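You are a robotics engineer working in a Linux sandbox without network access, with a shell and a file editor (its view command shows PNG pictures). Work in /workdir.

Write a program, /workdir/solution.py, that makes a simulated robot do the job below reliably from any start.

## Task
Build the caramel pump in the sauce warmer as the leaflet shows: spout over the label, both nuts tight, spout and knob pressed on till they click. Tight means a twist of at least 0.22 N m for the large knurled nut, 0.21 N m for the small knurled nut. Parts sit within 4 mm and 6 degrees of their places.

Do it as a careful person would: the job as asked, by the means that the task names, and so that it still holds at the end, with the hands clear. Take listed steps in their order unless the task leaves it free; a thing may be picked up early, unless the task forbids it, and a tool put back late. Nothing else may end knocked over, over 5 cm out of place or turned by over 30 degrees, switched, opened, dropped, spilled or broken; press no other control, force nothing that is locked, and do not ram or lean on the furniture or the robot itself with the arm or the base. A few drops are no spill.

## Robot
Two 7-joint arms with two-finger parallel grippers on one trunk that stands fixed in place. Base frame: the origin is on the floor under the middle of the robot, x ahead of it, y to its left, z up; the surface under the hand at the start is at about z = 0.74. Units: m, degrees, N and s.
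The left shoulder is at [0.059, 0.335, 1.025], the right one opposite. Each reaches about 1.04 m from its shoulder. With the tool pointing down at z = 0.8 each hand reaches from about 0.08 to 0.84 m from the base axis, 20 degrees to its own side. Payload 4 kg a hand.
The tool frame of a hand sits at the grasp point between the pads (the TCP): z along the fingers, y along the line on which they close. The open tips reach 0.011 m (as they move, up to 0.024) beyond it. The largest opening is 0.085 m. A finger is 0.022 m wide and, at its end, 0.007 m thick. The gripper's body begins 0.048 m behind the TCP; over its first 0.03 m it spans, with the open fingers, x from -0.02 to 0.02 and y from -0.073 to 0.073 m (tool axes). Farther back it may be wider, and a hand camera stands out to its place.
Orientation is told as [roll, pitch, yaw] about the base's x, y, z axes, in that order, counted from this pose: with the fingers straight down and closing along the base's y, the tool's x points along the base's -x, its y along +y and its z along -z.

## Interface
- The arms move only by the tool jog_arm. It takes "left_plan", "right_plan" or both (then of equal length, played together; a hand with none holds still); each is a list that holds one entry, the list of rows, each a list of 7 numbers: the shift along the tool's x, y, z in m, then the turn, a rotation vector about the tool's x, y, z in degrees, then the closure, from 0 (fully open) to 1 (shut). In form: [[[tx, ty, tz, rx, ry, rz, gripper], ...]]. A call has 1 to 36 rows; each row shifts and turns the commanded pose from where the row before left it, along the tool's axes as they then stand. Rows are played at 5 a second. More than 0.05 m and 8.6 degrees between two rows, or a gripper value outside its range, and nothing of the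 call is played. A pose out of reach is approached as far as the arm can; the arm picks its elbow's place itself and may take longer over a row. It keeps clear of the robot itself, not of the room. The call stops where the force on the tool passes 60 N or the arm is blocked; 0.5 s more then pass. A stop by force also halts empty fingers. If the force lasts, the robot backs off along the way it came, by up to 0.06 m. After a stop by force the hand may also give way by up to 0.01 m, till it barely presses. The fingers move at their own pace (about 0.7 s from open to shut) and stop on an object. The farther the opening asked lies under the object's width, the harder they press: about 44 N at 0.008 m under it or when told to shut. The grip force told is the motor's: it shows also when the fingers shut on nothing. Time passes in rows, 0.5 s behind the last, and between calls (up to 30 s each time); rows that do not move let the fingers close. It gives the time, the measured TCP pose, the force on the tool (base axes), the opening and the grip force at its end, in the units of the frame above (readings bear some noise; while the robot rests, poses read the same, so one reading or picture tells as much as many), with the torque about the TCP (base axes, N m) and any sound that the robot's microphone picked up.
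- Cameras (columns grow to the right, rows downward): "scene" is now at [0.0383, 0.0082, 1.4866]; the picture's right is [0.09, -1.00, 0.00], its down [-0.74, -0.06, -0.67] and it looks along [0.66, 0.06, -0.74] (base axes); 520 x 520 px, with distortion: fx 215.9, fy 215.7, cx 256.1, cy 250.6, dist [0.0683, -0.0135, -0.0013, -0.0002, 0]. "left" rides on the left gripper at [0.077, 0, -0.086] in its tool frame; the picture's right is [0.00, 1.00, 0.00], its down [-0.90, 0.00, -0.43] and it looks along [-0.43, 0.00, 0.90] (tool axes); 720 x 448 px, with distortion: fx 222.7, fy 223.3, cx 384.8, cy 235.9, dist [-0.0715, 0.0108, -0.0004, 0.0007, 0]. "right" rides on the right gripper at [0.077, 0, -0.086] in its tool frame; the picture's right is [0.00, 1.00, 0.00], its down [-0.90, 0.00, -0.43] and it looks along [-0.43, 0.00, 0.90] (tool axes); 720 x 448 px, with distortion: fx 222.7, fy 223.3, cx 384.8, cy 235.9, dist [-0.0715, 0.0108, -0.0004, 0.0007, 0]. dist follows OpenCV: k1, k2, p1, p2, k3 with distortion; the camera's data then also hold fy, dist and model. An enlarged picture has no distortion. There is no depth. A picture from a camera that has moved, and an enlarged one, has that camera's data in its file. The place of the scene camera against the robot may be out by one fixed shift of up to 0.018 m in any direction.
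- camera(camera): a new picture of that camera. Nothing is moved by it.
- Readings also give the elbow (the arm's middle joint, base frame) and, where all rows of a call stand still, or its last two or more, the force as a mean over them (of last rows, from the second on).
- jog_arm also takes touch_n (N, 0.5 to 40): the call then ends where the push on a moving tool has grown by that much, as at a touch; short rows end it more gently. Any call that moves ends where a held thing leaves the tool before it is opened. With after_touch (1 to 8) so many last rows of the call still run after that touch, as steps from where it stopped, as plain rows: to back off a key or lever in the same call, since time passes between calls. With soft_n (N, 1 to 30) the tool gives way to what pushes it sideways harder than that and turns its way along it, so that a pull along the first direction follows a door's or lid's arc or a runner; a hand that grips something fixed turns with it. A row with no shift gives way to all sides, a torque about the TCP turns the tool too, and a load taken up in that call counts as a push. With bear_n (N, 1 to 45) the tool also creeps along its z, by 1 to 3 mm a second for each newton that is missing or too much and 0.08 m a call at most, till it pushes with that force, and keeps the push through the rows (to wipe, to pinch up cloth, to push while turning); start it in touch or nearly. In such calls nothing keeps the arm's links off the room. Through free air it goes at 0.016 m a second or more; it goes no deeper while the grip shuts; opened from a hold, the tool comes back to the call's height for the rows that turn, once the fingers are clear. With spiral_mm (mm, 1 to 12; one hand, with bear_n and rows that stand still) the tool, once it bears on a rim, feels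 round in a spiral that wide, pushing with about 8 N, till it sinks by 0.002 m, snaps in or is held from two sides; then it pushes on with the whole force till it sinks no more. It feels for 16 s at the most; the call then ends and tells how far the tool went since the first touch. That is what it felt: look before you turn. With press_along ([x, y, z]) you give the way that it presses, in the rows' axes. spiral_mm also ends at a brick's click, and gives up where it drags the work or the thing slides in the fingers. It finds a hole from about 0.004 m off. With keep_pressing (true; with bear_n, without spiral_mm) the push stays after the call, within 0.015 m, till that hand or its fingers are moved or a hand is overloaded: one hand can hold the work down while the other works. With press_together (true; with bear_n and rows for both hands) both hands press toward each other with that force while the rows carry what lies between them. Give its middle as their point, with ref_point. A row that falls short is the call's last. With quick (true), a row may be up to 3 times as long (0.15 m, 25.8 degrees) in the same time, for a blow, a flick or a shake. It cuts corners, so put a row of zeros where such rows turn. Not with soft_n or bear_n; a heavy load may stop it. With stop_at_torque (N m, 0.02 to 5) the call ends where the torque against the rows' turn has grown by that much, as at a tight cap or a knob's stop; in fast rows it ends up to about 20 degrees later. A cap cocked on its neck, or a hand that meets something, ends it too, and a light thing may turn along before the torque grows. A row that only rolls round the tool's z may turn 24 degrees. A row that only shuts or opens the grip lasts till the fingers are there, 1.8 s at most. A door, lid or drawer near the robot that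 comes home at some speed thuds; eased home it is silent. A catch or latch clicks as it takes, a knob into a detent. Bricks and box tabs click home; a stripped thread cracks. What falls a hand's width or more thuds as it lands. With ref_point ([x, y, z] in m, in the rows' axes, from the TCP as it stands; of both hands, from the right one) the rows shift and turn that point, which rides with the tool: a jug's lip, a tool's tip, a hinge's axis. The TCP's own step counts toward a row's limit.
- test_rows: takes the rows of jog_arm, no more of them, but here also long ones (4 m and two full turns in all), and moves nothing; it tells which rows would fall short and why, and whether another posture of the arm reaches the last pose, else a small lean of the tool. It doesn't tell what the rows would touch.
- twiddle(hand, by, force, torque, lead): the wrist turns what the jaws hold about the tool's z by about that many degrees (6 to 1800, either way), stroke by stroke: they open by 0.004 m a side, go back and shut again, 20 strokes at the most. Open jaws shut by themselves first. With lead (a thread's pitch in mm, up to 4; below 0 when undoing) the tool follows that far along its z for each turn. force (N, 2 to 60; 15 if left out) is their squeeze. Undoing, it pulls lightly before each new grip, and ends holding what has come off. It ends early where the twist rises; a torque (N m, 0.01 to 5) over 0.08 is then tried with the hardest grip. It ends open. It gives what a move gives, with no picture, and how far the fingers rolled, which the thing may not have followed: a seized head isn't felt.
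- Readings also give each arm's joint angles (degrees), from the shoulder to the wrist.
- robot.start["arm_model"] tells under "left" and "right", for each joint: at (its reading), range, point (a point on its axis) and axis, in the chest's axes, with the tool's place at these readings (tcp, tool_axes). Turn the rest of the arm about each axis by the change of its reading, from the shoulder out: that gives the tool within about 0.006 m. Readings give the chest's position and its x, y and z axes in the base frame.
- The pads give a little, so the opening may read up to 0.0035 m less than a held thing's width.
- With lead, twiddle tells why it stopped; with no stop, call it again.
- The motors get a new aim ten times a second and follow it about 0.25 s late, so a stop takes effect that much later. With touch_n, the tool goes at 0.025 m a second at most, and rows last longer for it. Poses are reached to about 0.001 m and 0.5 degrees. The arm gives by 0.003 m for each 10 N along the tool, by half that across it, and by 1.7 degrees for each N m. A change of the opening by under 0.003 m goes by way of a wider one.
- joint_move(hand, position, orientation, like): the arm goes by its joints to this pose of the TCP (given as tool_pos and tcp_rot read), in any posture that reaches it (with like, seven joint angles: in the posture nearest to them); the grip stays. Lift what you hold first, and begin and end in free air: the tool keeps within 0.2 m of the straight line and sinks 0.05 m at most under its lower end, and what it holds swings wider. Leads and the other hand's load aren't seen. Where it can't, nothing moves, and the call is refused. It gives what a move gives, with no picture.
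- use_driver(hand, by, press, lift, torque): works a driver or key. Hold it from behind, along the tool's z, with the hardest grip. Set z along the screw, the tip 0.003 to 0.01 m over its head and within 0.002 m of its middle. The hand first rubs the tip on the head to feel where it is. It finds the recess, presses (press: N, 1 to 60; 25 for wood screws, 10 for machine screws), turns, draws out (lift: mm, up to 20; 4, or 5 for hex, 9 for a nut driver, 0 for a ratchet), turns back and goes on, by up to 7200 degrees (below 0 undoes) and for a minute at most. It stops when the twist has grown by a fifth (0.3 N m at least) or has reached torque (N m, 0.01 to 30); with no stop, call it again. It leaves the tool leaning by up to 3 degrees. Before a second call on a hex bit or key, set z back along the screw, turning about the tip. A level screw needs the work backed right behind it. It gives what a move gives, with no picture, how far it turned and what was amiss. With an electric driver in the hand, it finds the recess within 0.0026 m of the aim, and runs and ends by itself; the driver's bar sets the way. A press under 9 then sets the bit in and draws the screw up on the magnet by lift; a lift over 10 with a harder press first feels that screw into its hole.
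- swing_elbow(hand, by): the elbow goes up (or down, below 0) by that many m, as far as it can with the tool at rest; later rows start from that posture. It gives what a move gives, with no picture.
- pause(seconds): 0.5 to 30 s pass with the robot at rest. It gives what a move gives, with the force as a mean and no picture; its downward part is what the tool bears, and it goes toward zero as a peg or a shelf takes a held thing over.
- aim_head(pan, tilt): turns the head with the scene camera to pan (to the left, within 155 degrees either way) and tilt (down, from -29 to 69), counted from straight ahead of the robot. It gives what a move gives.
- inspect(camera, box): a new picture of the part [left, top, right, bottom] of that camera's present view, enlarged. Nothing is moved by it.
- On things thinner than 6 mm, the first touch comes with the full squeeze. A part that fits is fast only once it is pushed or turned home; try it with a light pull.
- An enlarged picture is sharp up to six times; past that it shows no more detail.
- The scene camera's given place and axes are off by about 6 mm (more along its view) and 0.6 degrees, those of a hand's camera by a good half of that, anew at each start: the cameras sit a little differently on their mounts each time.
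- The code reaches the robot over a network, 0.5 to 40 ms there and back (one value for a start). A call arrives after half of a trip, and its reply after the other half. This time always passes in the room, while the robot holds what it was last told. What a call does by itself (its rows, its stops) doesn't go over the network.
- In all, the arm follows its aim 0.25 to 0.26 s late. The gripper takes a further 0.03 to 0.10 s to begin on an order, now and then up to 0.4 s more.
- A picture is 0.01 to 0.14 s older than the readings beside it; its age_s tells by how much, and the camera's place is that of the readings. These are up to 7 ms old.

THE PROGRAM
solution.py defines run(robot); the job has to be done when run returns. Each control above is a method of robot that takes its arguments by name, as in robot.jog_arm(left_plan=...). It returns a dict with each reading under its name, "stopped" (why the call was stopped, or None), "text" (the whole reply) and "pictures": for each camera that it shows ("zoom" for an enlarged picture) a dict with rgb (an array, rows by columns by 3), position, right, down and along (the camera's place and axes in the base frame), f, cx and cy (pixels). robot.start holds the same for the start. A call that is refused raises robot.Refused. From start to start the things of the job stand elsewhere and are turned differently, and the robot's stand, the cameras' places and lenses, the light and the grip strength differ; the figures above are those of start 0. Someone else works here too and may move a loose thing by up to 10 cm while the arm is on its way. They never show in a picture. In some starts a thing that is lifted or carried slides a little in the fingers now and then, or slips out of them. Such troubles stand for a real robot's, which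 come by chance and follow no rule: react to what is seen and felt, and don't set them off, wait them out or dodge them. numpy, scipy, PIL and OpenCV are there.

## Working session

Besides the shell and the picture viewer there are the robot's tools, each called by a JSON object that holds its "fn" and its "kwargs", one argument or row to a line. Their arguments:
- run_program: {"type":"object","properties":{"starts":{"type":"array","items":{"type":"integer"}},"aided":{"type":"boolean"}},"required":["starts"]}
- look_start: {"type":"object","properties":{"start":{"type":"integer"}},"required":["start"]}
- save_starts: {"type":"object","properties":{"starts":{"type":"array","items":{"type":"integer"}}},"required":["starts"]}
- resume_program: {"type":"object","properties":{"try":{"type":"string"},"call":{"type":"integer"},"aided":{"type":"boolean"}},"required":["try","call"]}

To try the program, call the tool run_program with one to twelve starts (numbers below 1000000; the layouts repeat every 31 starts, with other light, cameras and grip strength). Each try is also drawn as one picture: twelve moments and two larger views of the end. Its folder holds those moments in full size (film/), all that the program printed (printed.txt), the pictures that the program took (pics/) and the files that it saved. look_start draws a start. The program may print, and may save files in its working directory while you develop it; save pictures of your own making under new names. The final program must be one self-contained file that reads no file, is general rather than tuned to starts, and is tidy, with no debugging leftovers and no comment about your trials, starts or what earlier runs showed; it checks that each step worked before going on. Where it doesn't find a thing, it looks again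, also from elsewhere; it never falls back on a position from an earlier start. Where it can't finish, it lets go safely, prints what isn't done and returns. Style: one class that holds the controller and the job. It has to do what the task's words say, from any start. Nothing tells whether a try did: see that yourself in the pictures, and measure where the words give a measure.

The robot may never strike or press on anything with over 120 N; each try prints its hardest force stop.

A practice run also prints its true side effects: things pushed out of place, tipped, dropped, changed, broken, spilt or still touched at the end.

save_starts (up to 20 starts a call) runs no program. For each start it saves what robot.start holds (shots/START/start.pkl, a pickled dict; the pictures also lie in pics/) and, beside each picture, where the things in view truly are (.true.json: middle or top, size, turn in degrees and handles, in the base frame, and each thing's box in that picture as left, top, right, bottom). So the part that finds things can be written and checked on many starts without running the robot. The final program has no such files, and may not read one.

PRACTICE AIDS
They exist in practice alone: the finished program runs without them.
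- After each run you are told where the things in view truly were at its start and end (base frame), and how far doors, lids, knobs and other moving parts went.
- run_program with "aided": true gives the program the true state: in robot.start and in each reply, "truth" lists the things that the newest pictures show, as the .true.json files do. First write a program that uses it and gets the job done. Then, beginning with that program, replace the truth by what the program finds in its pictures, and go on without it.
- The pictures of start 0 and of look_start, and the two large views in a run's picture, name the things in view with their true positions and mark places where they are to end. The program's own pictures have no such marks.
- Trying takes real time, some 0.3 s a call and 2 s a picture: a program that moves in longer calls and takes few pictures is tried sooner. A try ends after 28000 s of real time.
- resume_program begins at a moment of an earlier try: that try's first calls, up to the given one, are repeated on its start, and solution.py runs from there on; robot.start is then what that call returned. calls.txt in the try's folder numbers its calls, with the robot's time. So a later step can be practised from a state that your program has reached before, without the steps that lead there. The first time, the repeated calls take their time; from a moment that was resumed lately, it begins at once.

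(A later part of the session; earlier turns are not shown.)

```bash
cd /workdir && cat src/00_head.py src/10_models.py
```

```text
"""Builds the caramel pump in the sauce warmer, in the order of the leaflet.

Every thing has a small model made of boxes and cylinders.  The hand cameras find a thing by
matching its model's edges and colours; a planner then picks a hand and a grasp that suit both
the place where it lies and its seat, by way of the table where it has to be stood up or passed
to the other hand.  Lengths are in metres (the model tables in millimetres), angles in degrees,
and poses are 4 x 4 matrices in the base frame.
"""
from types import SimpleNamespace

import cv2
import numpy as np
from scipy.ndimage import distance_transform_edt, gaussian_filter1d
from scipy.spatial import ConvexHull
from scipy.spatial.transform import Rotation

MM = 0.001
TABLE = 0.74
X, Y, Z = np.eye(3)
HANDS = ('left', 'right')
SIDE = {'left': 1, 'right': -1}
SHOULDER = np.array([0.06, 0.33, 1.025])
UPPER_ARM, FOREARM, WRIST_TO_TCP = 0.4208, 0.3143, 0.3095
FULL_OPENING = 0.085
FINGERS_DOWN = np.diag([-1.0, 1.0, -1.0])
MAP_CORNER, MAP_CELLS = np.array([0.1, -0.9]), (1100, 1700)
WORK_AREA = np.array([[0.27, -0.76], [1.03, 0.62]])
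SUPPORTS = ('warmer', 'drying board', 'cover', 'well', 'first collar', 'second collar')
PIXELS_PER_METRE = 1500
SURE, LIKELY = 0.55, 0.25
RELAY_COST = 5


# ---------------------------------------------------------------------------------- geometry

def turn(vector):
    """Rotation matrix (or matrices) of a rotation vector in degrees."""
    return Rotation.from_rotvec(np.radians(vector)).as_matrix()


def angles(matrix):
    """Rotation vector in degrees of a rotation matrix."""
    return np.degrees(Rotation.from_matrix(matrix).as_rotvec())


def frame(origin=(0, 0, 0), rotation=np.eye(3)):
    origin, rotation = np.asarray(origin, float), np.asarray(rotation)
    pose = np.zeros(np.broadcast_shapes(origin.shape[:-1], rotation.shape[:-2]) + (4, 4))
    pose[..., :3, :3], pose[..., :3, 3], pose[..., 3, 3] = rotation, origin, 1
    return pose


def place(pose, points):
    """Points given in the pose's frame, in the frame around it."""
    return points @ np.swapaxes(pose[..., :3, :3], -1, -2) + pose[..., None, :3, 3]


def shifted(pose, shift):
    return frame(pose[..., :3, 3] + shift, pose[..., :3, :3])


def backed(pose, distance):
    """A tool pose drawn back along its fingers."""
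    return shifted(pose, -np.asarray(distance)[..., None] * pose[..., :3, 2])


def norm(vectors):
    return np.sqrt(dot(vectors, vectors))


def unit(vectors):
    return vectors / np.maximum(norm(vectors), 1e-12)[..., None]


def dot(a, b):
    return np.einsum('...i,...i', a, b)


def between(a, b):
    return np.degrees(np.arccos(np.clip(dot(unit(a), unit(b)), -1, 1)))


def swing(a, b):
    """Rotation vector of the shortest turn from direction a to direction b."""
    return unit(np.cross(a, b)) * between(a, b)[..., None]


def wrap(degrees):
    return (degrees + 180) % 360 - 180


def grid(*axes):
    return np.stack(np.meshgrid(*axes, indexing='ij'), -1).reshape(-1, len(axes))


def spread(low, high, step):
    return np.linspace(low, high, int(np.ceil(abs(high - low) / step - 1e-6)) + 1)


# ------------------------------------------------------------------------------------- solids

def box(x, y, z, colour=None):
    """A solid box from its three ranges in mm."""
    limits = np.sort([x, y, z]) * MM
    return SimpleNamespace(shape='box', pose=frame(limits.mean(1)), colour=colour,
                           half=np.diff(limits)[:, 0] / 2)


def rod(start, end, radius, colour=None):
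    """A solid cylinder between two points in mm."""
    start, end = np.array(start) * MM, np.array(end) * MM
    return SimpleNamespace(shape='rod', pose=frame((start + end) / 2, turn(swing(Z, end - start))),
                           half=np.array([radius * MM, radius * MM, norm(end - start) / 2]),
                           colour=colour)


def post(radius, low, high, colour=None, x=0):
    return rod((x, 0, low), (x, 0, high), radius, colour)


def sphere(radius, colour):
    return SimpleNamespace(shape='ball', pose=frame(radius * MM * Z), colour=colour,
                           half=np.full(3, radius * MM))


def tub(outer, inner, floor, height, colour):
    """The four walls and the floor of an open box, from its half sizes in mm."""
    (a, b), (c, d) = outer, inner
    return ([box((-c, c), (-d, d), (0, floor), colour)]
            + [box((s * c, s * a), (-b, b), (0, height), colour) for s in (-1, 1)]
            + [box((-a, a), (s * d, s * b), (0, height), colour) for s in (-1, 1)])


def moved(solids, pose):
    return [SimpleNamespace(**{**vars(solid), 'pose': pose @ solid.pose}) for solid in solids]


def surface(solid, step):
    """Points on a solid's surface, about a step apart."""
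    a, b, c = solid.half
    if solid.shape == 'box':
        points = grid(spread(-a, a, step), spread(-b, b, step), spread(-c, c, step))
        points = points[(np.abs(points) > solid.half - 1e-9).any(1)]
    else:
        rings = [(a, z) for z in spread(-c, c, step)]
        rings += [(r, z) for r in spread(0, a, step)[:-1] for z in (-c, c)]
        if solid.shape == 'ball':
            rings = [(a * np.sin(t), a * np.cos(t)) for t in spread(0, np.pi, 0.8)]
        points = np.array([(r * np.cos(t), r * np.sin(t), z) for r, z in rings
                           for t in spread(0, 2 * np.pi, min(0.53, step / max(r, 1e-6)))[1:]])
    return place(solid.pose, points)


def distance_to(solids, points):
    """How far each point is from the nearest solid; zero inside."""
    nearest = np.full(points.shape[:-1], np.inf)
    for solid in solids:
        local = np.abs((points - solid.pose[:3, 3]) @ solid.pose[:3, :3])
        if solid.shape == 'box':
            apart = norm(np.maximum(local - solid.half, 0))
        elif solid.shape == 'rod':
            apart = np.hypot(np.maximum(norm(local[..., :2]) - solid.half[0], 0),
                             np.maximum(local[..., 2] - solid.half[2], 0))
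        else:
            apart = np.maximum(norm(local) - solid.half[0], 0)
        nearest = np.minimum(nearest, apart)
    return nearest


def first_hit(solids, eyes, points, shrink=0.0):
    """Which solid each ray from an eye through a point meets first (-1 for none), and where:
    0 at the eye, 1 at the point."""
    which, where = np.full(points.shape[:-1], -1), np.full(points.shape[:-1], np.inf)
    for index, solid in enumerate(solids):
        half = solid.half - shrink
        if half.min() <= 0:
            continue
        start = (eyes - solid.pose[:3, 3]) @ solid.pose[:3, :3] / half
        ray = (points - eyes) @ solid.pose[:3, :3] / half + 1e-12
        curved = {'box': 0, 'rod': 2, 'ball': 3}[solid.shape]
        enter, leave = 0.0, np.inf
        for axis in range(curved, 3):
            middle, reach = -start[..., axis] / ray[..., axis], np.abs(1 / ray[..., axis])
            enter, leave = np.maximum(enter, middle - reach), np.minimum(leave, middle + reach)
        if curved:
            start, ray = start[..., :curved], ray[..., :curved]
            middle = -dot(start, ray) / dot(ray, ray)
            reach = np.sqrt(np.maximum(middle ** 2 - (dot(start, start) - 1) / dot(ray, ray), 0))
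            enter, leave = np.maximum(enter, middle - reach), np.minimum(leave, middle + reach)
        hit = (enter < leave) & (enter < where)
        which, where = np.where(hit, index, which), np.where(hit, enter, where)
    return which, where


def fingertip(opening):
    """How far the fingertips reach beyond the TCP at this opening."""
    return -0.0325 + np.sqrt(0.0571 ** 2 - (opening / 2 - 0.0055) ** 2)


def finger_solids(opening):
    half, tip = opening / 2 / MM, fingertip(opening) / MM
    return [box((-x, x), (s * (half + inner), s * (half + outer)), (tip - back, tip - front))
            for s in (-1, 1) for x, inner, outer, front, back in
            ((11, 0, 7.5, 0, 38), (8, 7, 14, 6, 38), (14, 3, 22, 28, 45), (19, 0, 32, 40, 58))]


HAND_SOLIDS = [box((-20, 20), (-66, 66), (-95, -50)), post(44, -150, -70), post(47, -350, -150),
               box((40, 97), (-18, 18), (-125, -78)), box((20, 80), (-46, 46), (-185, -130)),
               box((-55, -30), (-22, 22), (-120, -80))]
CAMERA_MOUNT = frame((0.077, 0, -0.086), turn(-25.5 * Y) @ turn(90 * Z))


# ------------------------------------------------------------------------------------- models
# An edge is a row of points, each with its direction and, for the flank of a round thing, the
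# radius by which the outline stands off.

def line(start, end, radius=0):
    start, end = np.array(start, float), np.array(end, float)
    count = int(np.clip(norm(end - start) / 2.5, 2, 20))
    points = start + (np.arange(count)[:, None] + 0.5) / count * (end - start)
    return np.c_[points * MM, np.tile([*unit(end - start), radius * MM], (count, 1))]


def flanks(start, end, radius):
    return np.vstack([line(start, end, radius), line(end, start, radius)])


def ring(radius, z, x=0):
    around = spread(0, 2 * np.pi, max(0.16, 2 / radius))[1:]
    out = np.c_[np.cos(around), np.sin(around), 0 * around]
    return np.c_[(radius * out + [x, 0, z]) * MM, np.cross(Z, out), 0 * around]


def drum(radius, low, high, x=0):
    return np.vstack([ring(radius, low, x), ring(radius, high, x),
                      flanks((x, 0, low), (x, 0, high), radius)])


def border(a, b, z, corner=2):
    """The four sides of a level rectangle, without its corners."""
    return np.vstack([line((s * a, s * (corner - b), z), (s * a, s * (b - corner), z)) for s in (1, -1)]
                     + [line((s * (a - corner), s * b, z), (s * (corner - a), s * b, z)) for s in (1, -1)])


def globe(radius, z):
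    edge = ring(radius, z)
    edge[:, :2], edge[:, 6] = 0, radius * MM
    return edge


def site(centre, width, depths, closing=Y, offsets=(0,), cost=0):
    """A place for the pads, in mm: how far the fingertips may pass it (best first), the line
    along which they close, and how far off their middle it may lie."""
    return SimpleNamespace(centre=np.array(centre) * MM, width=width * MM, depths=depths,
                           closing=closing, offsets=offsets, cost=cost)


def model(name, solids, edges, anchor, rests=((0, 0, 0),), symmetry=1, two_ended=False, sites=()):
    """A thing: its solids and edges, a point with a telling colour, the turns in which it can
    come to rest, how many turns about z leave it the same, and where the fingers can take it."""
    points = np.vstack([surface(solid, max(0.005, solid.half.max() / 10)) for solid in solids])
    size, centre = np.ptp(points, axis=0).max(), (points.min(0) + points.max(0)) / 2
    chance = np.random.default_rng(0)
    inner = [place(solid.pose, solid.half * chance.uniform(-0.55, 0.55, (90 // len(solids), 3)))
             for solid in solids]
    outer = points[chance.integers(len(points), size=120)]
    outer = outer + unit(chance.normal(size=outer.shape)) * (0.004 + size / 25)
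    rests = [frame([*-(rotation @ anchor[0])[:2] * MM, -(points @ rotation[2]).min()], rotation)
             for rotation in turn(rests)]
    turns = frame(rotation=turn(np.arange(symmetry)[:, None] * 360 / symmetry * Z))
    if two_ended:
        turns = np.vstack([turns, turns @ frame(2 * centre, turn(180 * Y))])
    return SimpleNamespace(
        name=name, solids=solids, edges=np.vstack(edges), groups=edges, points=points, size=size, centre=centre,
        hulls=[surface(solid, 1) for solid in solids], probes=np.vstack([*inner, outer]),
        anchor=np.array(anchor[0]) * MM, anchor_colour=anchor[1], rests=rests, symmetry=symmetry,
        turns=turns, sites=sites, sketches=None, pose=None, last_seen=None, leads=[])


ROUND = 24
ANY_WAY_UP = ((0, 0, 0), (0, 90, 0), (0, 180, 0))
ASIDE = (0, -5, 5)


def nut(name, radius, bore, thread):
    return model(name, [post(radius, 0, 18, 'steel'), post(bore, 17, 18.1), post(thread, -0.1, 1)],
                 [ring(radius - 1, 18), ring(bore, 18), ring(radius - 1, 0), ring(thread, 0),
                  flanks((0, 0, 1), (0, 0, 17), radius)],
                 ((0, 0, 9), 'steel'), ANY_WAY_UP, ROUND,
                 sites=[site((0, 0, 9), 2 * radius - 1, (7, 5, 3, 1), offsets=ASIDE)])


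def ball(name, radius):
    return model(name, [sphere(radius, 'shiny')], [globe(0.95 * radius, radius)],
                 ((0, 0, radius), 'shiny'), symmetry=ROUND,
                 sites=[site((0, 0, radius), 2 * radius, (radius - 2, 3.5, 2.5), offsets=ASIDE)])


def collar(name):
    return model(name, [post(12, 0, 12, 'yellow'), post(6.75, -0.1, 12.1)],
                 [drum(12, 0, 12), ring(6.75, 0), ring(6.75, 12)],
                 ((0, 0, 6), 'yellow'), ANY_WAY_UP[:2], ROUND, True,
                 [site((0, 0, 6), 24, (4, 2.5, 1), offsets=ASIDE)])


def leaflet():
    lean = frame((-0.0955, 0, 0), turn(28 * Y))
    sheet = [box((0, 3), (-210, 210), (z, z + 30), 'other') for z in range(0, 300, 30)]
    rim = np.vstack([line((0, -210, z), (0, 210, z)) for z in (0, 300)]
                    + [line((0, y, 0), (0, y, 300)) for y in (-210, 210)])
    return model('leaflet', moved(sheet, lean) + [box((-96, 96), (-210, 210), (0, 3), 'other')],
                 [np.c_[place(lean, rim[:, :3]), rim[:, 3:6] @ lean[:3, :3].T, rim[:, 6]],
                  border(96, 210, 2.4)], ((0, 0, 0), 'other'))


def catalogue():
    """All things on the table, the ones that are easiest to tell first."""
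    cups = ((-110, 7.5, 4.9, 22), (-60, 6, 3.3, 22), (-5, 8, 8, 26), (50, 16.5, 13, 19), (110, 10, 6.9, 26))
    bends = ((0, 0, 23), (0, 0, 57.5), (-75, 0, 57.5), (-86, 0, 39))
    return [
        leaflet(),
        model('warmer',
              tub((100, 65), (66.5, 29.5), 12, 80, 'steel')
              + [box((-12, 12), (s * 65, s * 90), (0, 6), 'steel') for s in (-1, 1)]
              + [rod((0, y, 6), (0, y, 12), 6) for y in (-79, 79)],
              [border(99.4, 62.9, 80, 12), border(68, 31, 80, 6)], ((83, 0, 80), 'steel')),
        model('drying board',
              [box((-135, 135), (-35, 35), (0, 8), 'white')]
              + [post(radius, 8, top, x=x) for x, radius, _, top in cups],
              [border(135.5, 35.5, 6.5)] + [ring(r, top, x) for x, *radii, top in cups for r in set(radii)],
              ((-32, 0, 8), 'white')),
        model('well', tub((65, 28), (62.8, 25.8), 4, 94, 'cream'),
              [border(65, 28, 94, 6), border(62.8, 25.8, 94, 6), border(65, 28, 0, 6)]
              + [line((x, y, 4), (x, y, 90)) for x in (-64, 64) for y in (-27, 27)],
              ((0, 0, 47), 'cream'), ((0, 0, 0), (90, 0, 0), (0, 90, 0), (180, 0, 0)), 2,
              sites=[site((0, 0, 84), 56, (12, 8, 3)), site((0, 0, 12), 56, (8,), cost=1),
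                     *(site((45, 0, z), 56, (10,), cost=3) for z in (15, 47, 80)),
                     site((63.9, 0, 86), 2.2, (10, 5), X, cost=6)]),
        model('cover',
              [box((-65, 65), (-28, 28), (0, 10), 'black'), post(17.4, -0.1, 10.1, x=28),
               post(11.5, -0.1, 10.1, x=-36)],
              [border(65, 28, 10), border(65, 28, 0), ring(17.4, 10, 28), ring(11.5, 10, -36)],
              ((-7, 0, 5), 'black'),
              sites=[site((x, 0, 5), 56, (3.5, 2, 0), cost=cost) for x, cost in ((-8, 0), (-14, 1), (4, 1))]),
        model('body',
              [box((-61, 61), (-24, 24), (0, 10), 'steel'),
               post(15.5, 10, 113, 'mirror', 28), post(20, 87, 91, x=28), post(17, 91, 110, x=28),
               post(9.7, 10, 113, 'mirror', -36), post(14.5, 87, 91, x=-36), post(11, 91, 110, x=-36)],
              [border(61, 24, 10, 7), border(61, 24, 0, 7), ring(15.5, 113, 28), ring(13.7, 113, 28),
               ring(9.7, 113, -36), ring(8.3, 113, -36), flanks((28, 0, 12), (28, 0, 86), 15.5),
               flanks((-36, 0, 12), (-36, 0, 86), 9.7)],
              ((-6, 0, 5), 'steel'), ((0, 0, 0), (93, 0, 0), (-93, 0, 0)),
              sites=[site((28, 0, 104), 33.5, (8, 5, 2), X), site((28, 0, 55), 31, (10, 5), X, cost=2)]),
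        model('knob', [post(19, 0, 24, 'brown'), post(5, -0.1, 1)],
              [ring(19, 19), ring(18.7, 1), ring(5, 0), flanks((0, 0, 2), (0, 0, 19), 18.8)],
              ((0, 0, 12), 'brown'), ANY_WAY_UP, ROUND,
              sites=[site((0, 0, 12), 37.5, (9, 6, 3), offsets=ASIDE)]),
        collar('first collar'),
        collar('second collar'),
        model('spout',
              [post(7, 0, 20, 'steel'), post(7.3, 4.5, 7.5, 'red'), post(10.5, 20, 23)]
              + [rod(a, b, 6.4, 'steel') for a, b in zip(bends, bends[1:])],
              [ring(7.2, 4.5), ring(7.2, 7.5), ring(10.5, 20), ring(10.5, 23), ring(5, 0),
               flanks((0, 0, 8), (0, 0, 19), 7), flanks((0, 0, 25), (0, 0, 48), 5.8),
               flanks((-10, 0, 57.5), (-68, 0, 57.5), 5.8), flanks((-78, 0, 52.5), bends[3], 5.8)],
              ((0, 0, 6), 'red'), ((97, 0, 0), (-97, 0, 0)),
              sites=[site((x, 0, 57.5), 12.8, (5, 4, 3), turn(slope * X) @ Z, ASIDE, cost)
                     for x, cost in ((-26, 0), (-38, 2), (-52, 5)) for slope in (-7, 0, 7)]),
        model('plunger',
              [post(12.5, 0, 12, 'white'), post(12.7, 4, 8, 'red'), post(5, 12, 76, 'mirror'),
               post(3.8, 76, 88, 'mirror')],
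              [drum(12.5, 0, 12), ring(12.6, 4), ring(12.6, 8), ring(3.8, 88),
               flanks((0, 0, 14), (0, 0, 75), 5), flanks((0, 0, 77), (0, 0, 87), 3.8)],
              ((0, 0, 6), 'steel'), ((0, 0, 0), (0, 96.5, 0)), ROUND,
              sites=[site((0, 0, 64), 10, (12, 6)), site((0, 0, 46), 10, (6, 2), offsets=ASIDE, cost=1),
                     site((0, 0, 6), 25, (4, 1), offsets=ASIDE, cost=2)]),
        nut('large nut', 22, 6.25, 17),
        nut('small nut', 15.5, 8.15, 11),
        model('spring', [post(12, 0, 55, 'shiny'), post(8, -0.1, 55.1)],
              [drum(11.7, 0.5, 54.5), ring(9.7, 0.5), ring(9.7, 54.5)],
              ((0, 0, 27.5), 'shiny'), ANY_WAY_UP[:2], ROUND, True,
              [site((0, 0, 44), 24, (9, 5, 2), offsets=ASIDE)]),
        ball('large ball', 9),
        ball('small ball', 6.5),
    ]


def step(part, base, offset, entry, release, seat, pressed=False):
    return SimpleNamespace(part=part, base=base, offset=offset * MM, entry=TABLE + entry * MM,
                           release=TABLE + release * MM, seat=TABLE + seat * MM, pressed=pressed)


# The leaflet: each part, what it goes on and how far along that, and the heights of its foot
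# over the table where it enters, where it is let go and where it ends.
STEPS = [step('well', 'warmer', 0, 80, 12, 12), step('body', 'well', 0, 106, 16, 16),
         step('small ball', 'body', -36, 129, 129, 25), step('large ball', 'body', 28, 129, 129, 26),
         step('spring', 'body', 28, 129, 101, 46), step('plunger', 'body', 28, 129, 101, 101),
         step('cover', 'body', 0, 129, 120, 107),
         step('small nut', 'body', -36, 129, 124, 124), step('large nut', 'body', 28, 129, 124, 124),
         step('spout', 'small nut', 0, 135, 115, 115, pressed=True),
         step('first collar', 'plunger', 0, 189, 172, 135),
         step('second collar', 'plunger', 0, 189, 172, 147),
         step('knob', 'plunger', 0, 189, 178, 178, pressed=True)]
OVER_THE_ROD = ('cover', 'large nut')
NUT_TIGHT, NUT_TORQUE, NUT_PITCH = TABLE + 117 * MM, 0.3, 2.4
FINGER_ROOM = 8 * MM
TILTS = np.r_[-165:-60:15, -60:60:10, 60:181:15]


def grasps(thing):
    """All tool poses in a thing's frame that take it by a site without touching it elsewhere,
    with the width, the cost and the length of the straight approach of each."""
    found = []
    for spot in thing.sites:
        ahead = unit(np.cross(spot.closing, X if abs(spot.closing[0]) < 0.5 else Y))
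        sides = (1,) if thing.symmetry == ROUND else (1, -1)
        side, tilt, rank, offset = grid(sides, TILTS, range(len(spot.depths)), spot.offsets).T
        closing = side[:, None] * spot.closing
        along = turn(tilt[:, None] * spot.closing) @ ahead
        axes = np.stack([np.cross(closing, along), closing, along], -1)
        short = fingertip(spot.width) - np.array(spot.depths)[rank] * MM
        poses = frame(spot.centre - along * short[:, None] + axes[..., 0] * offset[:, None] * MM, axes)
        points = place(np.linalg.inv(poses), thing.points)
        hand = finger_solids(spot.width + FINGER_ROOM) + HAND_SOLIDS
        clear = distance_to(hand, points).min(1) > 2.5 * MM
        clear &= distance_to(finger_solids(spot.width + 2 * MM), points).min(1) > 0
        nearest = np.where(norm(points[..., :2]) < 0.035, points[..., 2], 1).min(1)
        approach = np.clip(fingertip(spot.width) - nearest + 0.012, 0.03, 0.07)
        cost = spot.cost + 0.5 * rank + 0.1 * np.abs(offset)
        found += [SimpleNamespace(pose=poses[i], width=spot.width, cost=cost[i], approach=approach[i],
                                  pad=spot.centre) for i in np.flatnonzero(clear)]
    return found


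# Colours as logarithms of red over green, blue over green and brightness, once the table is
# brought to its usual blue: the middle and the spread of each.
COLOURS = {'table': ((-0.26, 0.28, 0), (0.19, 0.19, 9)), 'steel': ((0, 0, 0), (0.17, 0.17, 9)),
           'white': ((0, 0, 0.7), (0.14, 0.14, 0.55)), 'black': ((0, 0, -0.8), (0.18, 0.18, 0.7)),
           'cream': ((0.08, -0.22, 0), (0.12, 0.15, 9)), 'yellow': ((0.2, -1.05, 0), (0.25, 0.6, 9)),
           'brown': ((0.47, -0.35, 0), (0.25, 0.35, 9)), 'red': ((0.8, -0.35, 0), (0.5, 0.5, 9)),
           'mirror': ((-0.08, 0.08, 0), (0.25, 0.25, 9))}
CHANNELS = [*COLOURS, 'other', 'shiny']
EDGE, DIRECTIONS = len(CHANNELS), 8
SIGHT_LINES = unit(np.array([p for p in grid(*[range(-3, 4)] * 3) if np.abs(p).max() == 3], float))


def outline(thing, eyes):
    """A thing's edge points as seen from each eye in its own frame, and which of them show."""
    centres, tangents, radii = np.split(thing.edges, [3, 6], axis=1)
    points = centres + radii * unit(np.cross(tangents, eyes[:, None] - centres))
    return points, first_hit(thing.solids, eyes[:, None], points, 0.7 * MM)[1] > 1


def templates(thing, eyes):
    """What each eye in a thing's frame should see: points, the direction of the edge at each
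    (if it is one), and the channel that should answer there, with the hidden ones (-1) last."""
    points, shown = outline(thing, eyes)
    tangents = np.broadcast_to(thing.edges[:, 3:6], points.shape)
    shown &= norm(np.cross(tangents, unit(points - eyes[:, None]))) > 0.25
    probes = np.broadcast_to(thing.probes, (len(eyes), *thing.probes.shape))
    colours = np.array([CHANNELS.index(s.colour) if s.colour else -1 for s in thing.solids] + [0])
    met = colours[first_hit(thing.solids, eyes[:, None], probes)[0]]
    met[(first_hit(thing.solids, eyes[:, None], probes, -2 * MM)[0] >= 0) & (met == 0)] = -1
    channels = np.hstack([np.where(shown, EDGE, -1), met])
    order = np.argsort((channels < 0) + np.arange(channels.shape[1]) * 0.618 % 1)
    rows = np.arange(len(eyes))[:, None]
    return (np.float32(np.hstack([points, probes]))[rows, order],
            np.float32(np.hstack([tangents, 0 * probes]))[rows, order], channels[rows, order])
```

```bash
cd /workdir && cat src/20_motion.py src/30_seeing.py
```

```text
class PumpBuilder:
    """The controller of the two arms and the job that they do."""

    def __init__(self, robot):
        self.robot = robot
        self.readings = robot.start
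        self.aim = {hand: self.pose(hand) for hand in HANDS}
        self.opening = dict.fromkeys(HANDS, FULL_OPENING)
        self.lens = {hand: robot.start['pictures'][hand] for hand in HANDS}
        self.mount_error = {hand: np.eye(4) for hand in HANDS}
        self.hand_points = np.vstack([surface(solid, 0.016) for solid in HAND_SOLIDS])
        self.cast = {}
        self.table_sides = None
        self.things = {thing.name: thing for thing in catalogue()}
        self.built = []
        self.failed_grasps = []
        self.held = None
        self.active = None
        self.snapped = False

    # ------------------------------------------------------------------------------ moving

    def call(self, control, **arguments):
        reply = getattr(self.robot, control)(**arguments)
        if 'left_tool_pos' in reply:
            self.readings = reply
        self.snapped |= any(sound in str(reply.get('heard')) for sound in ('snap', 'click'))
        return reply

    def pose(self, hand):
        rotation = Rotation.from_euler('xyz', self.readings[f'{hand}_tcp_rot'], degrees=True)
        return frame(self.readings[f'{hand}_tool_pos'], rotation.as_matrix() @ FINGERS_DOWN)

    def gap(self, hand):
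        return self.readings[f'{hand}_opening']

    def follow(self, hand, poses, step=0.04, still=0, **options):
        """Move straight from pose to pose; True if the hand got to the last one."""
        closure = float(np.clip(1 - self.opening[hand] / FULL_OPENING, 0, 1))
        rows, last = [], self.aim[hand]
        for pose in poses:
            shift, spin = pose[:3, 3] - last[:3, 3], angles(last[:3, :3].T @ pose[:3, :3])
            count = max(1, int(np.ceil(max(norm(shift) / step, norm(spin) / 8) - 1e-6)))
            for i in range(count):
                axes = last[:3, :3] @ turn(spin * i / count)
                rows.append([*(shift @ axes / count).tolist(), *(spin / count).tolist(), closure])
            last = pose
        rows += [[0.0] * 6 + [closure]] * still
        for first in range(0, len(rows), 36):
            reply = self.call('jog_arm', **{f'{hand}_plan': [rows[first:first + 36]]}, **options)
            upset = self.dropped(hand) or reply['stopped'] or any('out of reach' in key for key in reply)
            if upset:
                break
        now = self.pose(hand)
        arrived = (not upset and norm(now[:3, 3] - last[:3, 3]) < 0.009
                   and norm(angles(now[:3, :3].T @ last[:3, :3])) < 2.5)
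        self.aim[hand] = last if arrived and 'bear_n' not in options else now
        return arrived

    def dropped(self, hand):
        """Whether the held thing has just left the fingers; its place is then unknown."""
        thing = self.held
        if not thing or (self.gap(hand) > thing.width - 0.005 and 'left the tool' not in str(self.readings['stopped'])):
            return False
        print(f'The {thing.name} slipped out of the fingers.')
        thing.last_seen = place(self.pose(hand) @ thing.grip, thing.centre[None])[0]
        thing.pose = self.held = None
        return True

    def settle(self, hand, goal, tolerance=0.0006):
        """Go slowly to a near pose, and correct until the hand is that close across z."""
        for _ in range(7):
            if not self.follow(hand, [goal], step=0.008, still=1):
                return False
            now = self.pose(hand)
            error, spin = now[:3, 3] - goal[:3, 3], angles(now[:3, :3] @ goal[:3, :3].T)
            if norm(error[:2]) < tolerance and abs(error[2]) < 0.0012 and norm(spin) < 0.5:
                break
            self.aim[hand] = frame(goal[:3, 3] + 0.4 * error, turn(0.7 * spin) @ goal[:3, :3])
        return True

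    def set_fingers(self, hand, opening):
        self.opening[hand] = opening
        self.follow(hand, [self.aim[hand]])

    def joints(self, hand, poses):
        """Joint angles that reach these poses with the elbow up, and whether the arm can."""
        mirror = np.array([1, SIDE[hand], 1])
        along, across = poses[..., :3, 2] * mirror, poses[..., :3, 1] * mirror * SIDE[hand]
        reach = poses[..., :3, 3] * mirror - WRIST_TO_TCP * along - SHOULDER
        azimuth = np.arctan2(reach[..., 1], reach[..., 0])
        cosine = (dot(reach, reach) - UPPER_ARM ** 2 - FOREARM ** 2) / (2 * UPPER_ARM * FOREARM)
        elbow = np.arccos(np.clip(cosine, -1, 1))
        shoulder = (np.arctan2(norm(reach[..., :2]), reach[..., 2])
                    - np.arctan2(FOREARM * np.sin(elbow), UPPER_ARM + FOREARM * np.cos(elbow)))
        out = np.stack([np.cos(azimuth), np.sin(azimuth), 0 * azimuth], -1)
        slope = (shoulder + elbow)[..., None]
        forearm = np.sin(slope) * out + np.cos(slope) * Z
        hinge, bend = np.cross(Z, out), unit(np.cross(forearm, along))
        twist = np.arctan2(dot(np.cross(hinge, bend), forearm), dot(hinge, bend))
        roll = np.arctan2(dot(np.cross(bend, -across), along), dot(bend, -across))
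        joints = np.degrees(np.stack([-azimuth, shoulder, 0 * elbow, elbow, twist,
                                      np.radians(between(forearm, along)), roll], -1))
        within = ((joints > [-100, -30, -1, 9, -130, 15, -150])
                  & (joints < [75, 115, 1, 135, 130, 112, 150])).all(-1)
        return joints, within & (norm(poses[..., :2, 3]) > 0.28)

    def height_map(self, margin, without=()):
        """The top of whatever stands within the margin of each millimetre of the table."""
        tops = []
        for thing in self.things.values():
            if thing.pose is not None and thing is not self.held and thing.name not in without:
                for points in thing.hulls:
                    points = place(thing.pose, points)
                    tops.append((points[:, 2].max(), (points[:, 1::-1] - MAP_CORNER[::-1]) / MM))
        heights = np.full(MAP_CELLS, TABLE, np.float32)
        for top, outline in sorted(tops, key=lambda item: item[0]):
            outline = cv2.convexHull(np.round(outline).astype(np.int32))
            cv2.fillConvexPoly(heights, outline, float(top))
            cv2.polylines(heights, [outline], True, float(top), 2 * round(margin / MM) + 1)
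        return heights

    @staticmethod
    def clearance(heights, points):
        """How far each set of points stays above a height map."""
        cells = np.rint((points[..., :2] - MAP_CORNER) / MM).astype(int)
        cells = np.clip(cells, 0, np.array(MAP_CELLS) - 1)
        return (points[..., 2] - heights[cells[..., 0], cells[..., 1]]).min(-1)

    @staticmethod
    def finger_points(opening):
        return np.vstack([surface(solid, 0.008) for solid in finger_solids(opening)])

    def route(self, hand, goal):
        """Poses from the hand's aim to the goal that pass over everything, or None."""
        start = self.aim[hand]
        points = [self.hand_points, self.finger_points(self.gap(hand))]
        if self.held:
            points.append(place(self.held.grip, self.held.points))
        points, heights = np.vstack(points), self.height_map(0.012)
        a, b = start[:3, 3], goal[:3, 3]
        lean = swing(start[:3, 2], goal[:3, 2])
        twist = angles((turn(lean) @ start[:3, :3]).T @ goal[:3, :3])[2]
        roll = self.joints(hand, start)[0][6]
        roll += 360 * round((self.readings[f'{hand}_joint angles'][6] - roll) / 360)
        rolled = self.joints(hand, goal)[0][6] - roll
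        twist += 360 * round((SIDE[hand] * rolled - twist) / 360)
        inward = unit((SHOULDER * [1, SIDE[hand], 1] - (a + b) / 2) * [1, 1, 0])
        aside = unit(np.cross(Z, b - a))
        floor = min(a[2], b[2]) if self.held else max(min(a[2], b[2]), TABLE + 0.15)
        best = None
        for detour in (0 * Z, 0.08 * inward, 0.2 * inward, 0.12 * aside, -0.12 * aside):
            length = norm((b - a)[:2]) + 1.5 * norm(detour)
            count = int(max(length / 0.03, (abs(twist) + norm(lean)) / 7.5)) + 1
            share = np.linspace(0, 1, 3 * count + 1)[:, None]
            poses = frame(a + share * (b - a) + np.sin(np.pi * share) * detour,
                          turn(share * lean) @ start[:3, :3] @ turn(share * twist * Z))
            needed = poses[:, 2, 3] + 0.015 - self.clearance(heights, place(poses, points))
            needed = np.array([needed[max(0, 3 * i - 2):3 * i + 3].max() for i in range(count + 1)])
            needed[[0, -1]] = np.maximum(needed[[0, -1]], [a[2], b[2]])
            poses = poses[::3]
            apart = norm(poses[:, None, :2, 3] - poses[None, :, :2, 3])
            needed = (needed - 1.2 * apart).max(1)
            for lowest in (floor, min(floor, TABLE + 0.1), TABLE):
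                poses[:, 2, 3] = np.maximum(needed, lowest)
                joints = self.joints(hand, poses)[0]
                if joints[:, 3].min() > 5 and joints[:, 5].max() < 116:
                    cost = length + 3 * poses[:, 2, 3].mean()
                    if best is None or cost < best[0]:
                        best = cost, [*poses.copy(), goal]
                    break
            if best and poses[:, 2, 3].max() <= max(a[2], b[2], floor) + 0.02:
                break

    def travel(self, hand, goal):
        """Take a hand to a pose in free air, with the other arm out of the way."""
        if self.active not in (None, hand):
            self.park(self.active)
        self.active = hand
        for _ in range(2):
            path = self.route(hand, goal)
            if path is None:
                return False
            if self.follow(hand, path, step=0.03 if self.held else 0.045, still=1):
                return True
            if self.readings['stopped']:
                return False
        return False

    def park(self, hand, afresh=False):
        """Draw an arm back to its own side, and give it its usual posture again."""
        rest = frame((0.33, 0.56 * SIDE[hand], 1.08), turn(180 * Z) @ FINGERS_DOWN)
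        self.active = None
        if afresh or not self.travel(hand, rest):
            self.follow(hand, [shifted(self.aim[hand], max(0, 1.08 - self.aim[hand][2, 3]) * Z)])
            self.call('joint_move', hand=hand, position=rest[:3, 3].tolist(),
                      orientation=[0, 0, 180], like=self.joints(hand, rest)[0].tolist())
            self.aim[hand] = self.pose(hand)
        self.active = None

    # ------------------------------------------------------------------------------ seeing

    def snap(self, hand, points, margin=0.03):
        """An enlarged picture of these points from where the hand is."""
        lens = self.lens[hand]
        rays = place(np.linalg.inv(self.pose(hand) @ CAMERA_MOUNT), points)
        flat = np.clip(rays[:, :2] / np.maximum(rays[:, 2:], 0.01), -1.5, 1.5)
        square = dot(flat, flat)[:, None]
        pixels = flat * (1 + lens['dist'][0] * square + lens['dist'][1] * square ** 2) * lens['f']
        pixels += [lens['cx'], lens['cy']]
        distance, limits = norm(rays.mean(0)), np.array(lens['rgb'].shape[1::-1])
        half = np.clip(np.ptp(pixels, axis=0) / 2 + margin / distance * lens['f'], [64, 40], limits / 2)
        middle = np.clip((pixels.min(0) + pixels.max(0)) / 2, half, limits - half)
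        area = np.r_[middle - half, middle + half].astype(int).tolist()
        return self.view(hand, self.call('inspect', camera=hand, box=area)['pictures']['zoom'], distance)

    def view(self, hand, picture, distance):
        """A picture with its camera, and a copy at the scale at which things are searched for."""
        axes = Rotation.from_matrix(np.transpose([picture[key] for key in ('right', 'down', 'along')]))
        sharp = np.ascontiguousarray(picture['rgb'])
        zoom = max(1, picture['f'] / distance / PIXELS_PER_METRE)
        return SimpleNamespace(
            hand=hand, mount=frame(picture['position'], axes.as_matrix()), sharp=sharp, zoom=zoom,
            rgb=cv2.resize(sharp, None, fx=1 / zoom, fy=1 / zoom, interpolation=cv2.INTER_AREA),
            focal=picture['f'] / zoom, centre=(np.array([picture['cx'], picture['cy']]) + 0.5) / zoom - 0.5,
            own=moved(finger_solids(self.gap(hand)) + HAND_SOLIDS[:1], self.pose(hand)),
            scale=picture['f'] / zoom / distance, maps=None, explained=set())

    def camera(self, view):
        return view.mount @ self.mount_error[view.hand]

    def project(self, view, points):
        """Pixels of points in the base frame, and whether they lie in the picture."""
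        camera = self.camera(view)
        rays = (points - camera[:3, 3]) @ camera[:3, :3]
        pixels = view.focal * rays[..., :2] / np.maximum(rays[..., 2:], 0.01) + view.centre
        return pixels, ((pixels > 3) & (pixels < np.array(view.rgb.shape[1::-1]) - 4)).all(-1)

    @staticmethod
    def shades(rgb):
        logs = np.log(cv2.GaussianBlur(rgb.astype(np.float32), (0, 0), 0.8) + 6)
        return logs @ np.float32([[1, 0, 1 / 3], [-1, -1, 1 / 3], [0, 1, 1 / 3]])

    def balance(self, hand, views):
        """Learn a camera's colour cast from the table, which fills most of these views."""
        shades = np.vstack([self.shades(view.rgb[::6, ::6]).reshape(-1, 3) for view in views])
        blue = shades[:, 1] - shades[:, 0]
        self.cast[hand] = np.float32(np.median(shades[blue > np.median(blue)], 0) - COLOURS['table'][0])

    def find_table(self, views):
        spots = np.c_[grid(*(np.arange(low, high, 0.01) for low, high in WORK_AREA.T))]
        spots, blue = np.c_[spots, np.full(len(spots), TABLE)], np.zeros(len(spots), bool)
        for view in views:
            pixels, inside = self.project(view, spots)
            wide = cv2.erode(self.maps(view)[0], np.ones((25, 25)))
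            blue[inside] |= wide[tuple(pixels[inside, ::-1].astype(int).T)] > 150
        self.table_sides = ConvexHull(spots[blue, :2]).equations

    def inside_table(self, spots):
        """How far these spots are from the nearest edge of the table."""
        return 0.01 - (spots[:, :2] @ self.table_sides[:, :2].T + self.table_sides[:, 2]).max(1)

    def maps(self, view):
        """For each pixel, 0 to 200: how well it fits each colour and each direction of an edge."""
        if view.maps is None:
            shades = self.shades(view.rgb) - self.cast[view.hand]
            fits = [1 / (1 + norm((shades - np.float32(middle)) / np.float32(width)) ** 6)
                    for middle, width in COLOURS.values()]
            span = 2 * int(0.003 * view.scale) + 1
            disc = cv2.getStructuringElement(cv2.MORPH_ELLIPSE, (span, span))
            glint = cv2.morphologyEx(np.ascontiguousarray(shades[..., 2]), cv2.MORPH_TOPHAT, disc)
            fits += [1 - fits[0], cv2.dilate(np.clip(glint / 0.3 - 0.3, 0, 1) * (1 - fits[0]), disc)]
            dx, dy = (cv2.Sobel(shades, -1, *order, scale=1 / 8) for order in ((1, 0), (0, 1)))
            even, odd, power = (cv2.GaussianBlur(layer, (0, 0), 1.3) for layer in
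                                (dot(dy, dy) - dot(dx, dx), -2 * dot(dx, dy), dot(dx, dx) + dot(dy, dy)))
            fits += [0.5 + (even * np.cos(double) + odd * np.sin(double)) / (2 * power + 0.002)
                     for double in np.arange(DIRECTIONS, dtype=np.float32) * 2 * np.pi / DIRECTIONS]
            view.maps = (200 * np.clip(fits, 0, 1)).astype(np.uint8)
        return view.maps

    def others(self, thing):
        return [other for other in self.things.values() if other is not thing and other.pose is not None]

    def cover(self, view, hulls):
        """The part of a view that these convex things take up."""
        covered = np.zeros(view.rgb.shape[:2], np.uint8)
        for hull in hulls:
            pixels = np.clip(self.project(view, hull)[0], -9999, 9999)
            cv2.fillConvexPoly(covered, cv2.convexHull(pixels.astype(np.int32)), 1)
        return covered

    def explain(self, view, wanted):
        """Make what is known to be in a view count as background, and wipe out its edges."""
        known = {other.name for other in self.others(wanted)} | {'fingers'}
        if not view.explained <= known:
            view.maps, view.explained = None, set()
        maps = self.maps(view)
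        for name in known - view.explained:
            thing = self.things.get(name)
            hulls = [surface(solid, 1) for solid in (moved(thing.solids, thing.pose) if thing else view.own[:-1])]
            covered = cv2.dilate(self.cover(view, hulls), np.ones((7, 7)))
            traced = covered.copy()
            if name in SUPPORTS and covered.any():
                tops = self.cover(view, [hull[hull[:, 2] > hull[:, 2].max() - 2 * MM] for hull in hulls])
                traced &= 1 - cv2.dilate(tops, np.ones((11, 11)))
                points, tangents = self.visible_edges(thing, thing.pose, view)
                reach = tangents * max(0.002, thing.size / 40)
                for ends in self.project(view, np.stack([points - reach, points + reach], 1))[0].astype(int):
                    cv2.line(traced, *ends.tolist(), 1, 3)
            maps[0, covered > 0] = 200
            maps[EDGE:, traced > 0] = 100
            maps[CHANNELS.index('shiny'), traced > 0] //= 2
        view.explained = known

    def unhidden(self, thing, view, points):
        """Which points lie in the picture and behind neither the fingers nor another thing."""
        eye, middle = self.camera(view)[:3, 3], points.reshape(-1, 3).mean(0)
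        solids = list(view.own)
        for other in self.others(thing):
            offset, sight = place(other.pose, other.centre[None])[0] - eye, unit(middle - eye)
            if norm(offset - dot(offset, sight) * sight) < 0.7 * (other.size + thing.size):
                solids += moved(other.solids, other.pose)
        return self.project(view, points)[1] & (first_hit(solids, eye, points, 0.4 * MM)[1] > 1)

    def visible_edges(self, thing, pose, view):
        if not self.project(view, place(pose, thing.edges[:, :3]))[1].any():
            return np.zeros((2, 0, 3))
        points, shown = outline(thing, place(np.linalg.inv(pose), self.camera(view)[None, :3, 3]))
        points, tangents = place(pose, points[0]), thing.edges[:, 3:6] @ pose[:3, :3].T
        shown = shown[0] & self.unhidden(thing, view, points)
        shown &= norm(np.cross(tangents, unit(points - self.camera(view)[:3, 3]))) > 0.25
        return points[shown], tangents[shown]

    def rate(self, thing, poses, views, samples=None):
        """How well a thing's edges and colours at each pose agree with the views, from 0 to 1;
        roughly, if only so many samples are to be used."""
        if thing.sketches is None:
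            thing.sketches = [part[:, :150] for part in templates(thing, thing.centre + 0.35 * SIGHT_LINES)]
        tallies, best = np.zeros((2, 3, len(poses))), np.zeros(len(poses))
        centres = place(poses, thing.centre[None])[:, 0]
        for view in views:
            camera, (pixels, _) = self.camera(view), self.project(view, centres)
            reach = 0.4 * thing.size * view.focal / norm(centres - camera[:3, 3])
            half = np.array(view.rgb.shape[1::-1]) / 2
            chosen = np.flatnonzero((np.abs(pixels - half) < half + reach[:, None]).all(1))
            if not len(chosen):
                continue
            local = np.float32(np.linalg.inv(camera) @ poses[chosen])
            eyes = -np.einsum('ni,nij->nj', local[:, :3, 3], local[:, :3, :3])
            if samples:
                sight = ((eyes - thing.centre) @ SIGHT_LINES.T).argmax(1)
                points, tangents, channels = (part[sight, :samples] for part in thing.sketches)
            else:
                points, tangents, channels = templates(thing, eyes)
            x, y, z = np.swapaxes(local[:, :3, :3] @ np.swapaxes(points, 1, 2) + local[:, :3, 3:], 0, 1)
            dx, dy, dz = np.swapaxes(local[:, :3, :3] @ np.swapaxes(tangents, 1, 2), 0, 1)
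            bearing = np.rint(np.arctan2(dy - dz * y / z, dx - dz * x / z) * (DIRECTIONS / np.pi)).astype(int)
            u = (view.focal * x / z + float(view.centre[0] + 0.5)).astype(int)
            v = (view.focal * y / z + float(view.centre[1] + 0.5)).astype(int)
            inside = (u > 0) & (u < 2 * half[0]) & (v > 0) & (v < 2 * half[1])
            if not samples:
                inside &= self.unhidden(thing, view, place(poses[chosen], points))
            kinds = np.float32([channels == EDGE, (channels > 0) & (channels < EDGE), channels == 0])
            layers = channels + (channels == EDGE) * (bearing % DIRECTIONS)
            answers = np.float32(self.maps(view)[layers, v * inside, u * inside] * inside) / 200
            tally = np.array([dot(kinds, answers), dot(kinds, np.float32(inside))]) / np.maximum(kinds.sum(2), 1)
            tallies[..., chosen] += tally
            best[chosen] = np.maximum(best[chosen], self.merit(tally) * (tally[1, 0] > 0.8))
        return np.maximum(self.merit(tallies), best) if samples else self.merit(tallies)

    @staticmethod
    def merit(tally):
        edges, colour, around = tally[0] / np.maximum(tally[1], 1e-6)
        seen = np.minimum(1, tally[1, 0] / 0.5)
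        return seen * (0.2 + 0.8 * np.maximum(2 * edges - 1, 0)) * colour * (0.4 + 0.6 * around)

    def edge_offsets(self, view, pixels, normals, reach):
        """How far along its normal the nearest strong edge is from each pixel, and how strong."""
        pixels, reach = (pixels + 0.5) * view.zoom - 0.5, reach * view.zoom
        steps = np.arange(-int(2 * reach), int(2 * reach) + 1) / 2
        across = normals[:, None, None] * steps[:, None, None]
        along = (normals[:, ::-1] * [1, -1])[:, None, None] * np.arange(-2, 3)[:, None] * 1.3 * view.zoom
        where = np.float32(pixels[:, None, None] + across + along).reshape(len(pixels), -1, 2)
        profile = cv2.remap(view.sharp, where, None, cv2.INTER_LINEAR, borderMode=cv2.BORDER_REPLICATE)
        profile = np.log(profile.reshape(len(pixels), len(steps), -1, 3).mean(2) + 20)
        slope = norm(gaussian_filter1d(profile, 1.6, axis=1, order=1, mode='nearest')) * 2
        before, peak, after = slope[:, :-2], slope[:, 1:-1], slope[:, 2:]
        merit = (peak >= before) * (peak > after) * peak * np.exp(-1.2 * (steps[1:-1] / reach) ** 2)
        pick = np.arange(len(pixels)), merit.argmax(1)
        shift = (before - after)[pick] / np.minimum(2 * (before - 2 * peak + after)[pick], -1e-9)
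        offset = steps[1:-1][pick[1]] + np.clip(shift, -1, 1) / 2
        return offset / view.zoom, merit[pick] / (merit[pick] + 0.03)

    def fit(self, thing, pose, views, play, reach=2 * MM, pivot=None, calibrate=False):
        """Draw a thing's edges onto those in the views.  The play says how far it may shift (mm)
        and turn (degrees): a row of six, or of six for each of several ways."""
        play = np.diag(play) if np.ndim(play) == 1 else np.array(play)
        play = play * np.repeat([MM, np.pi / 180], 3)
        pivot, gone = place(pose, (thing.centre if pivot is None else pivot)[None])[0], np.zeros(len(play) + 6)
        hand, start, start_error = views[0].hand, pose, self.mount_error[views[0].hand]
        mount_play = calibrate * np.repeat([3 * MM, 0.008], 3)
        for share in (1, 1, 0.6, 0.6, 0.4, 0.4):
            rows, offsets, weights = [np.eye(len(gone))], [-gone], [np.ones(len(gone))]
            for view in views:
                points, tangents = self.visible_edges(thing, pose, view)
                if len(points) < 4:
                    continue
                camera, pixels = self.camera(view), self.project(view, points)[0]
                normals = unit(self.project(view, points + 1e-4 * tangents)[0] - pixels)[:, ::-1] * [1, -1]
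                depth = (points - camera[:3, 3]) @ camera[:3, 2]
                window = max(2.5 / view.zoom, share * reach * view.focal / depth.mean())
                offset, strength = self.edge_offsets(view, pixels, normals, window)
                pull = np.c_[normals * view.focal, -dot(normals, pixels - view.centre)] / depth[:, None]
                rays, push = (points - camera[:3, 3]) @ camera[:3, :3], pull @ camera[:3, :3].T
                rows.append(np.c_[np.c_[push, np.cross(points - pivot, push)] @ play.T,
                                  -np.c_[pull, np.cross(rays, pull)] * mount_play])
                offsets.append(offset)
                noise = 0.7 / view.zoom + 0.5 * MM * view.focal / depth.mean()
                weights.append(strength / (1 + (2.5 * offset / window) ** 2) / noise ** 2)
            root = np.sqrt(np.concatenate(weights))
            gone += np.linalg.lstsq(np.vstack(rows) * root[:, None], np.concatenate(offsets) * root, rcond=None)[0]
            motion, error = gone[:-6] @ play, gone[-6:] * mount_play
            pose = frame(pivot + motion[:3], turn(np.degrees(motion[3:]))) @ frame(-pivot) @ start
            self.mount_error[hand] = start_error @ frame(error[:3], turn(np.degrees(error[3:])))
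        return pose

    @staticmethod
    def resting_play(pose):
        return (5, 5, 0.1, 0.1, 0.1, 5) if abs(pose[2, 2]) > 0.999 else (5, 5, 0.3, 0.7, 0.7, 5)

    def search(self, thing, views, rests=None, near=None):
        """The poses on the table or on other things where a thing may be, best first, each with
        its rating."""
        step = max(2 * MM, thing.size / 22)
        low, high = WORK_AREA if near is None else (near[:2] - 0.14, near[:2] + 0.14)
        spots = grid(np.arange(low[0], high[0], step), np.arange(low[1], high[1], step))
        heights = self.height_map(0, [thing.name])
        spots = np.c_[spots, -self.clearance(heights, np.c_[spots, 0 * spots[:, 0]][:, None])]
        spots = spots[(spots[:, 2] < TABLE + 0.125) & (self.inside_table(spots) > 0.015)]
        hints = []
        for view in views:
            self.explain(view, thing)
            span = np.ones((2 * int(min(0.25 * thing.size, 0.03) * view.scale) + 1,) * 2)
            edges = cv2.dilate(view.maps[EDGE:].max(0), span) > 150
            colour = view.maps[CHANNELS.index(thing.anchor_colour)]
            hints.append(edges & (cv2.dilate(colour, span if thing.size < 0.05 else np.ones((5, 5))) > 110))
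        found = []
        for rest in thing.rests if rests is None else rests:
            hinted = np.zeros(len(spots), bool)
            for view, hint in zip(views, hints):
                pixels, inside = self.project(view, spots + place(rest, thing.anchor[None]))
                hinted[inside] |= hint[tuple(pixels[inside, ::-1].astype(int).T)]
            upright = abs(rest[2, 2]) > 0.99
            sweep = 360 / (thing.symmetry if upright else 1)
            yaws = np.arange(0, sweep, 360 if sweep < 20 else 8)
            yaws = yaws[np.abs(wrap(yaws)) < 90] if thing.name in ('warmer', 'leaflet') else yaws
            trials = np.c_[np.repeat(spots[hinted], len(yaws), 0), np.tile(yaws, hinted.sum())]
            if not len(trials):
                continue
            nudges = grid(*[(-1, 0, 1)] * 2, [0], (-1, 0, 1) if len(yaws) > 1 else [0]) * [step, step, 0, 8]
            poses = frame(trials[:, :3], turn(trials[:, 3:] * Z)) @ rest
            ratings = [self.rate(thing, poses[i:i + 4000], views, 32) for i in range(0, len(poses), 4000)]
            trials = trials[np.argsort(-np.concatenate(ratings))[:2500]]
            for scale, keep in ((0.5, 24), (0.25, 12), (0.12, 8), (0, 5)):
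                poses = frame(trials[:, :3], turn(trials[:, 3:] * Z)) @ rest
                ratings, kept = self.rate(thing, poses, views, 150), []
                while len(kept) < keep and ratings.max() > 0:
                    kept.append(ratings.argmax())
                    apart = np.abs(trials - trials[kept[-1]])
                    ratings[(norm(apart[:, :2]) < 1.5 * step) & (np.abs(wrap(apart[:, 3])) < 13)] = 0
                if not kept:
                    break
                trials = (trials[kept, None] + scale * nudges).reshape(-1, 4)
            for pose in poses[kept]:
                pose = self.fit(thing, pose, views, self.resting_play(pose), step)
                found.append((self.rate(thing, pose[None], views)[0], pose))
        return sorted(found, key=lambda item: -item[0])
```

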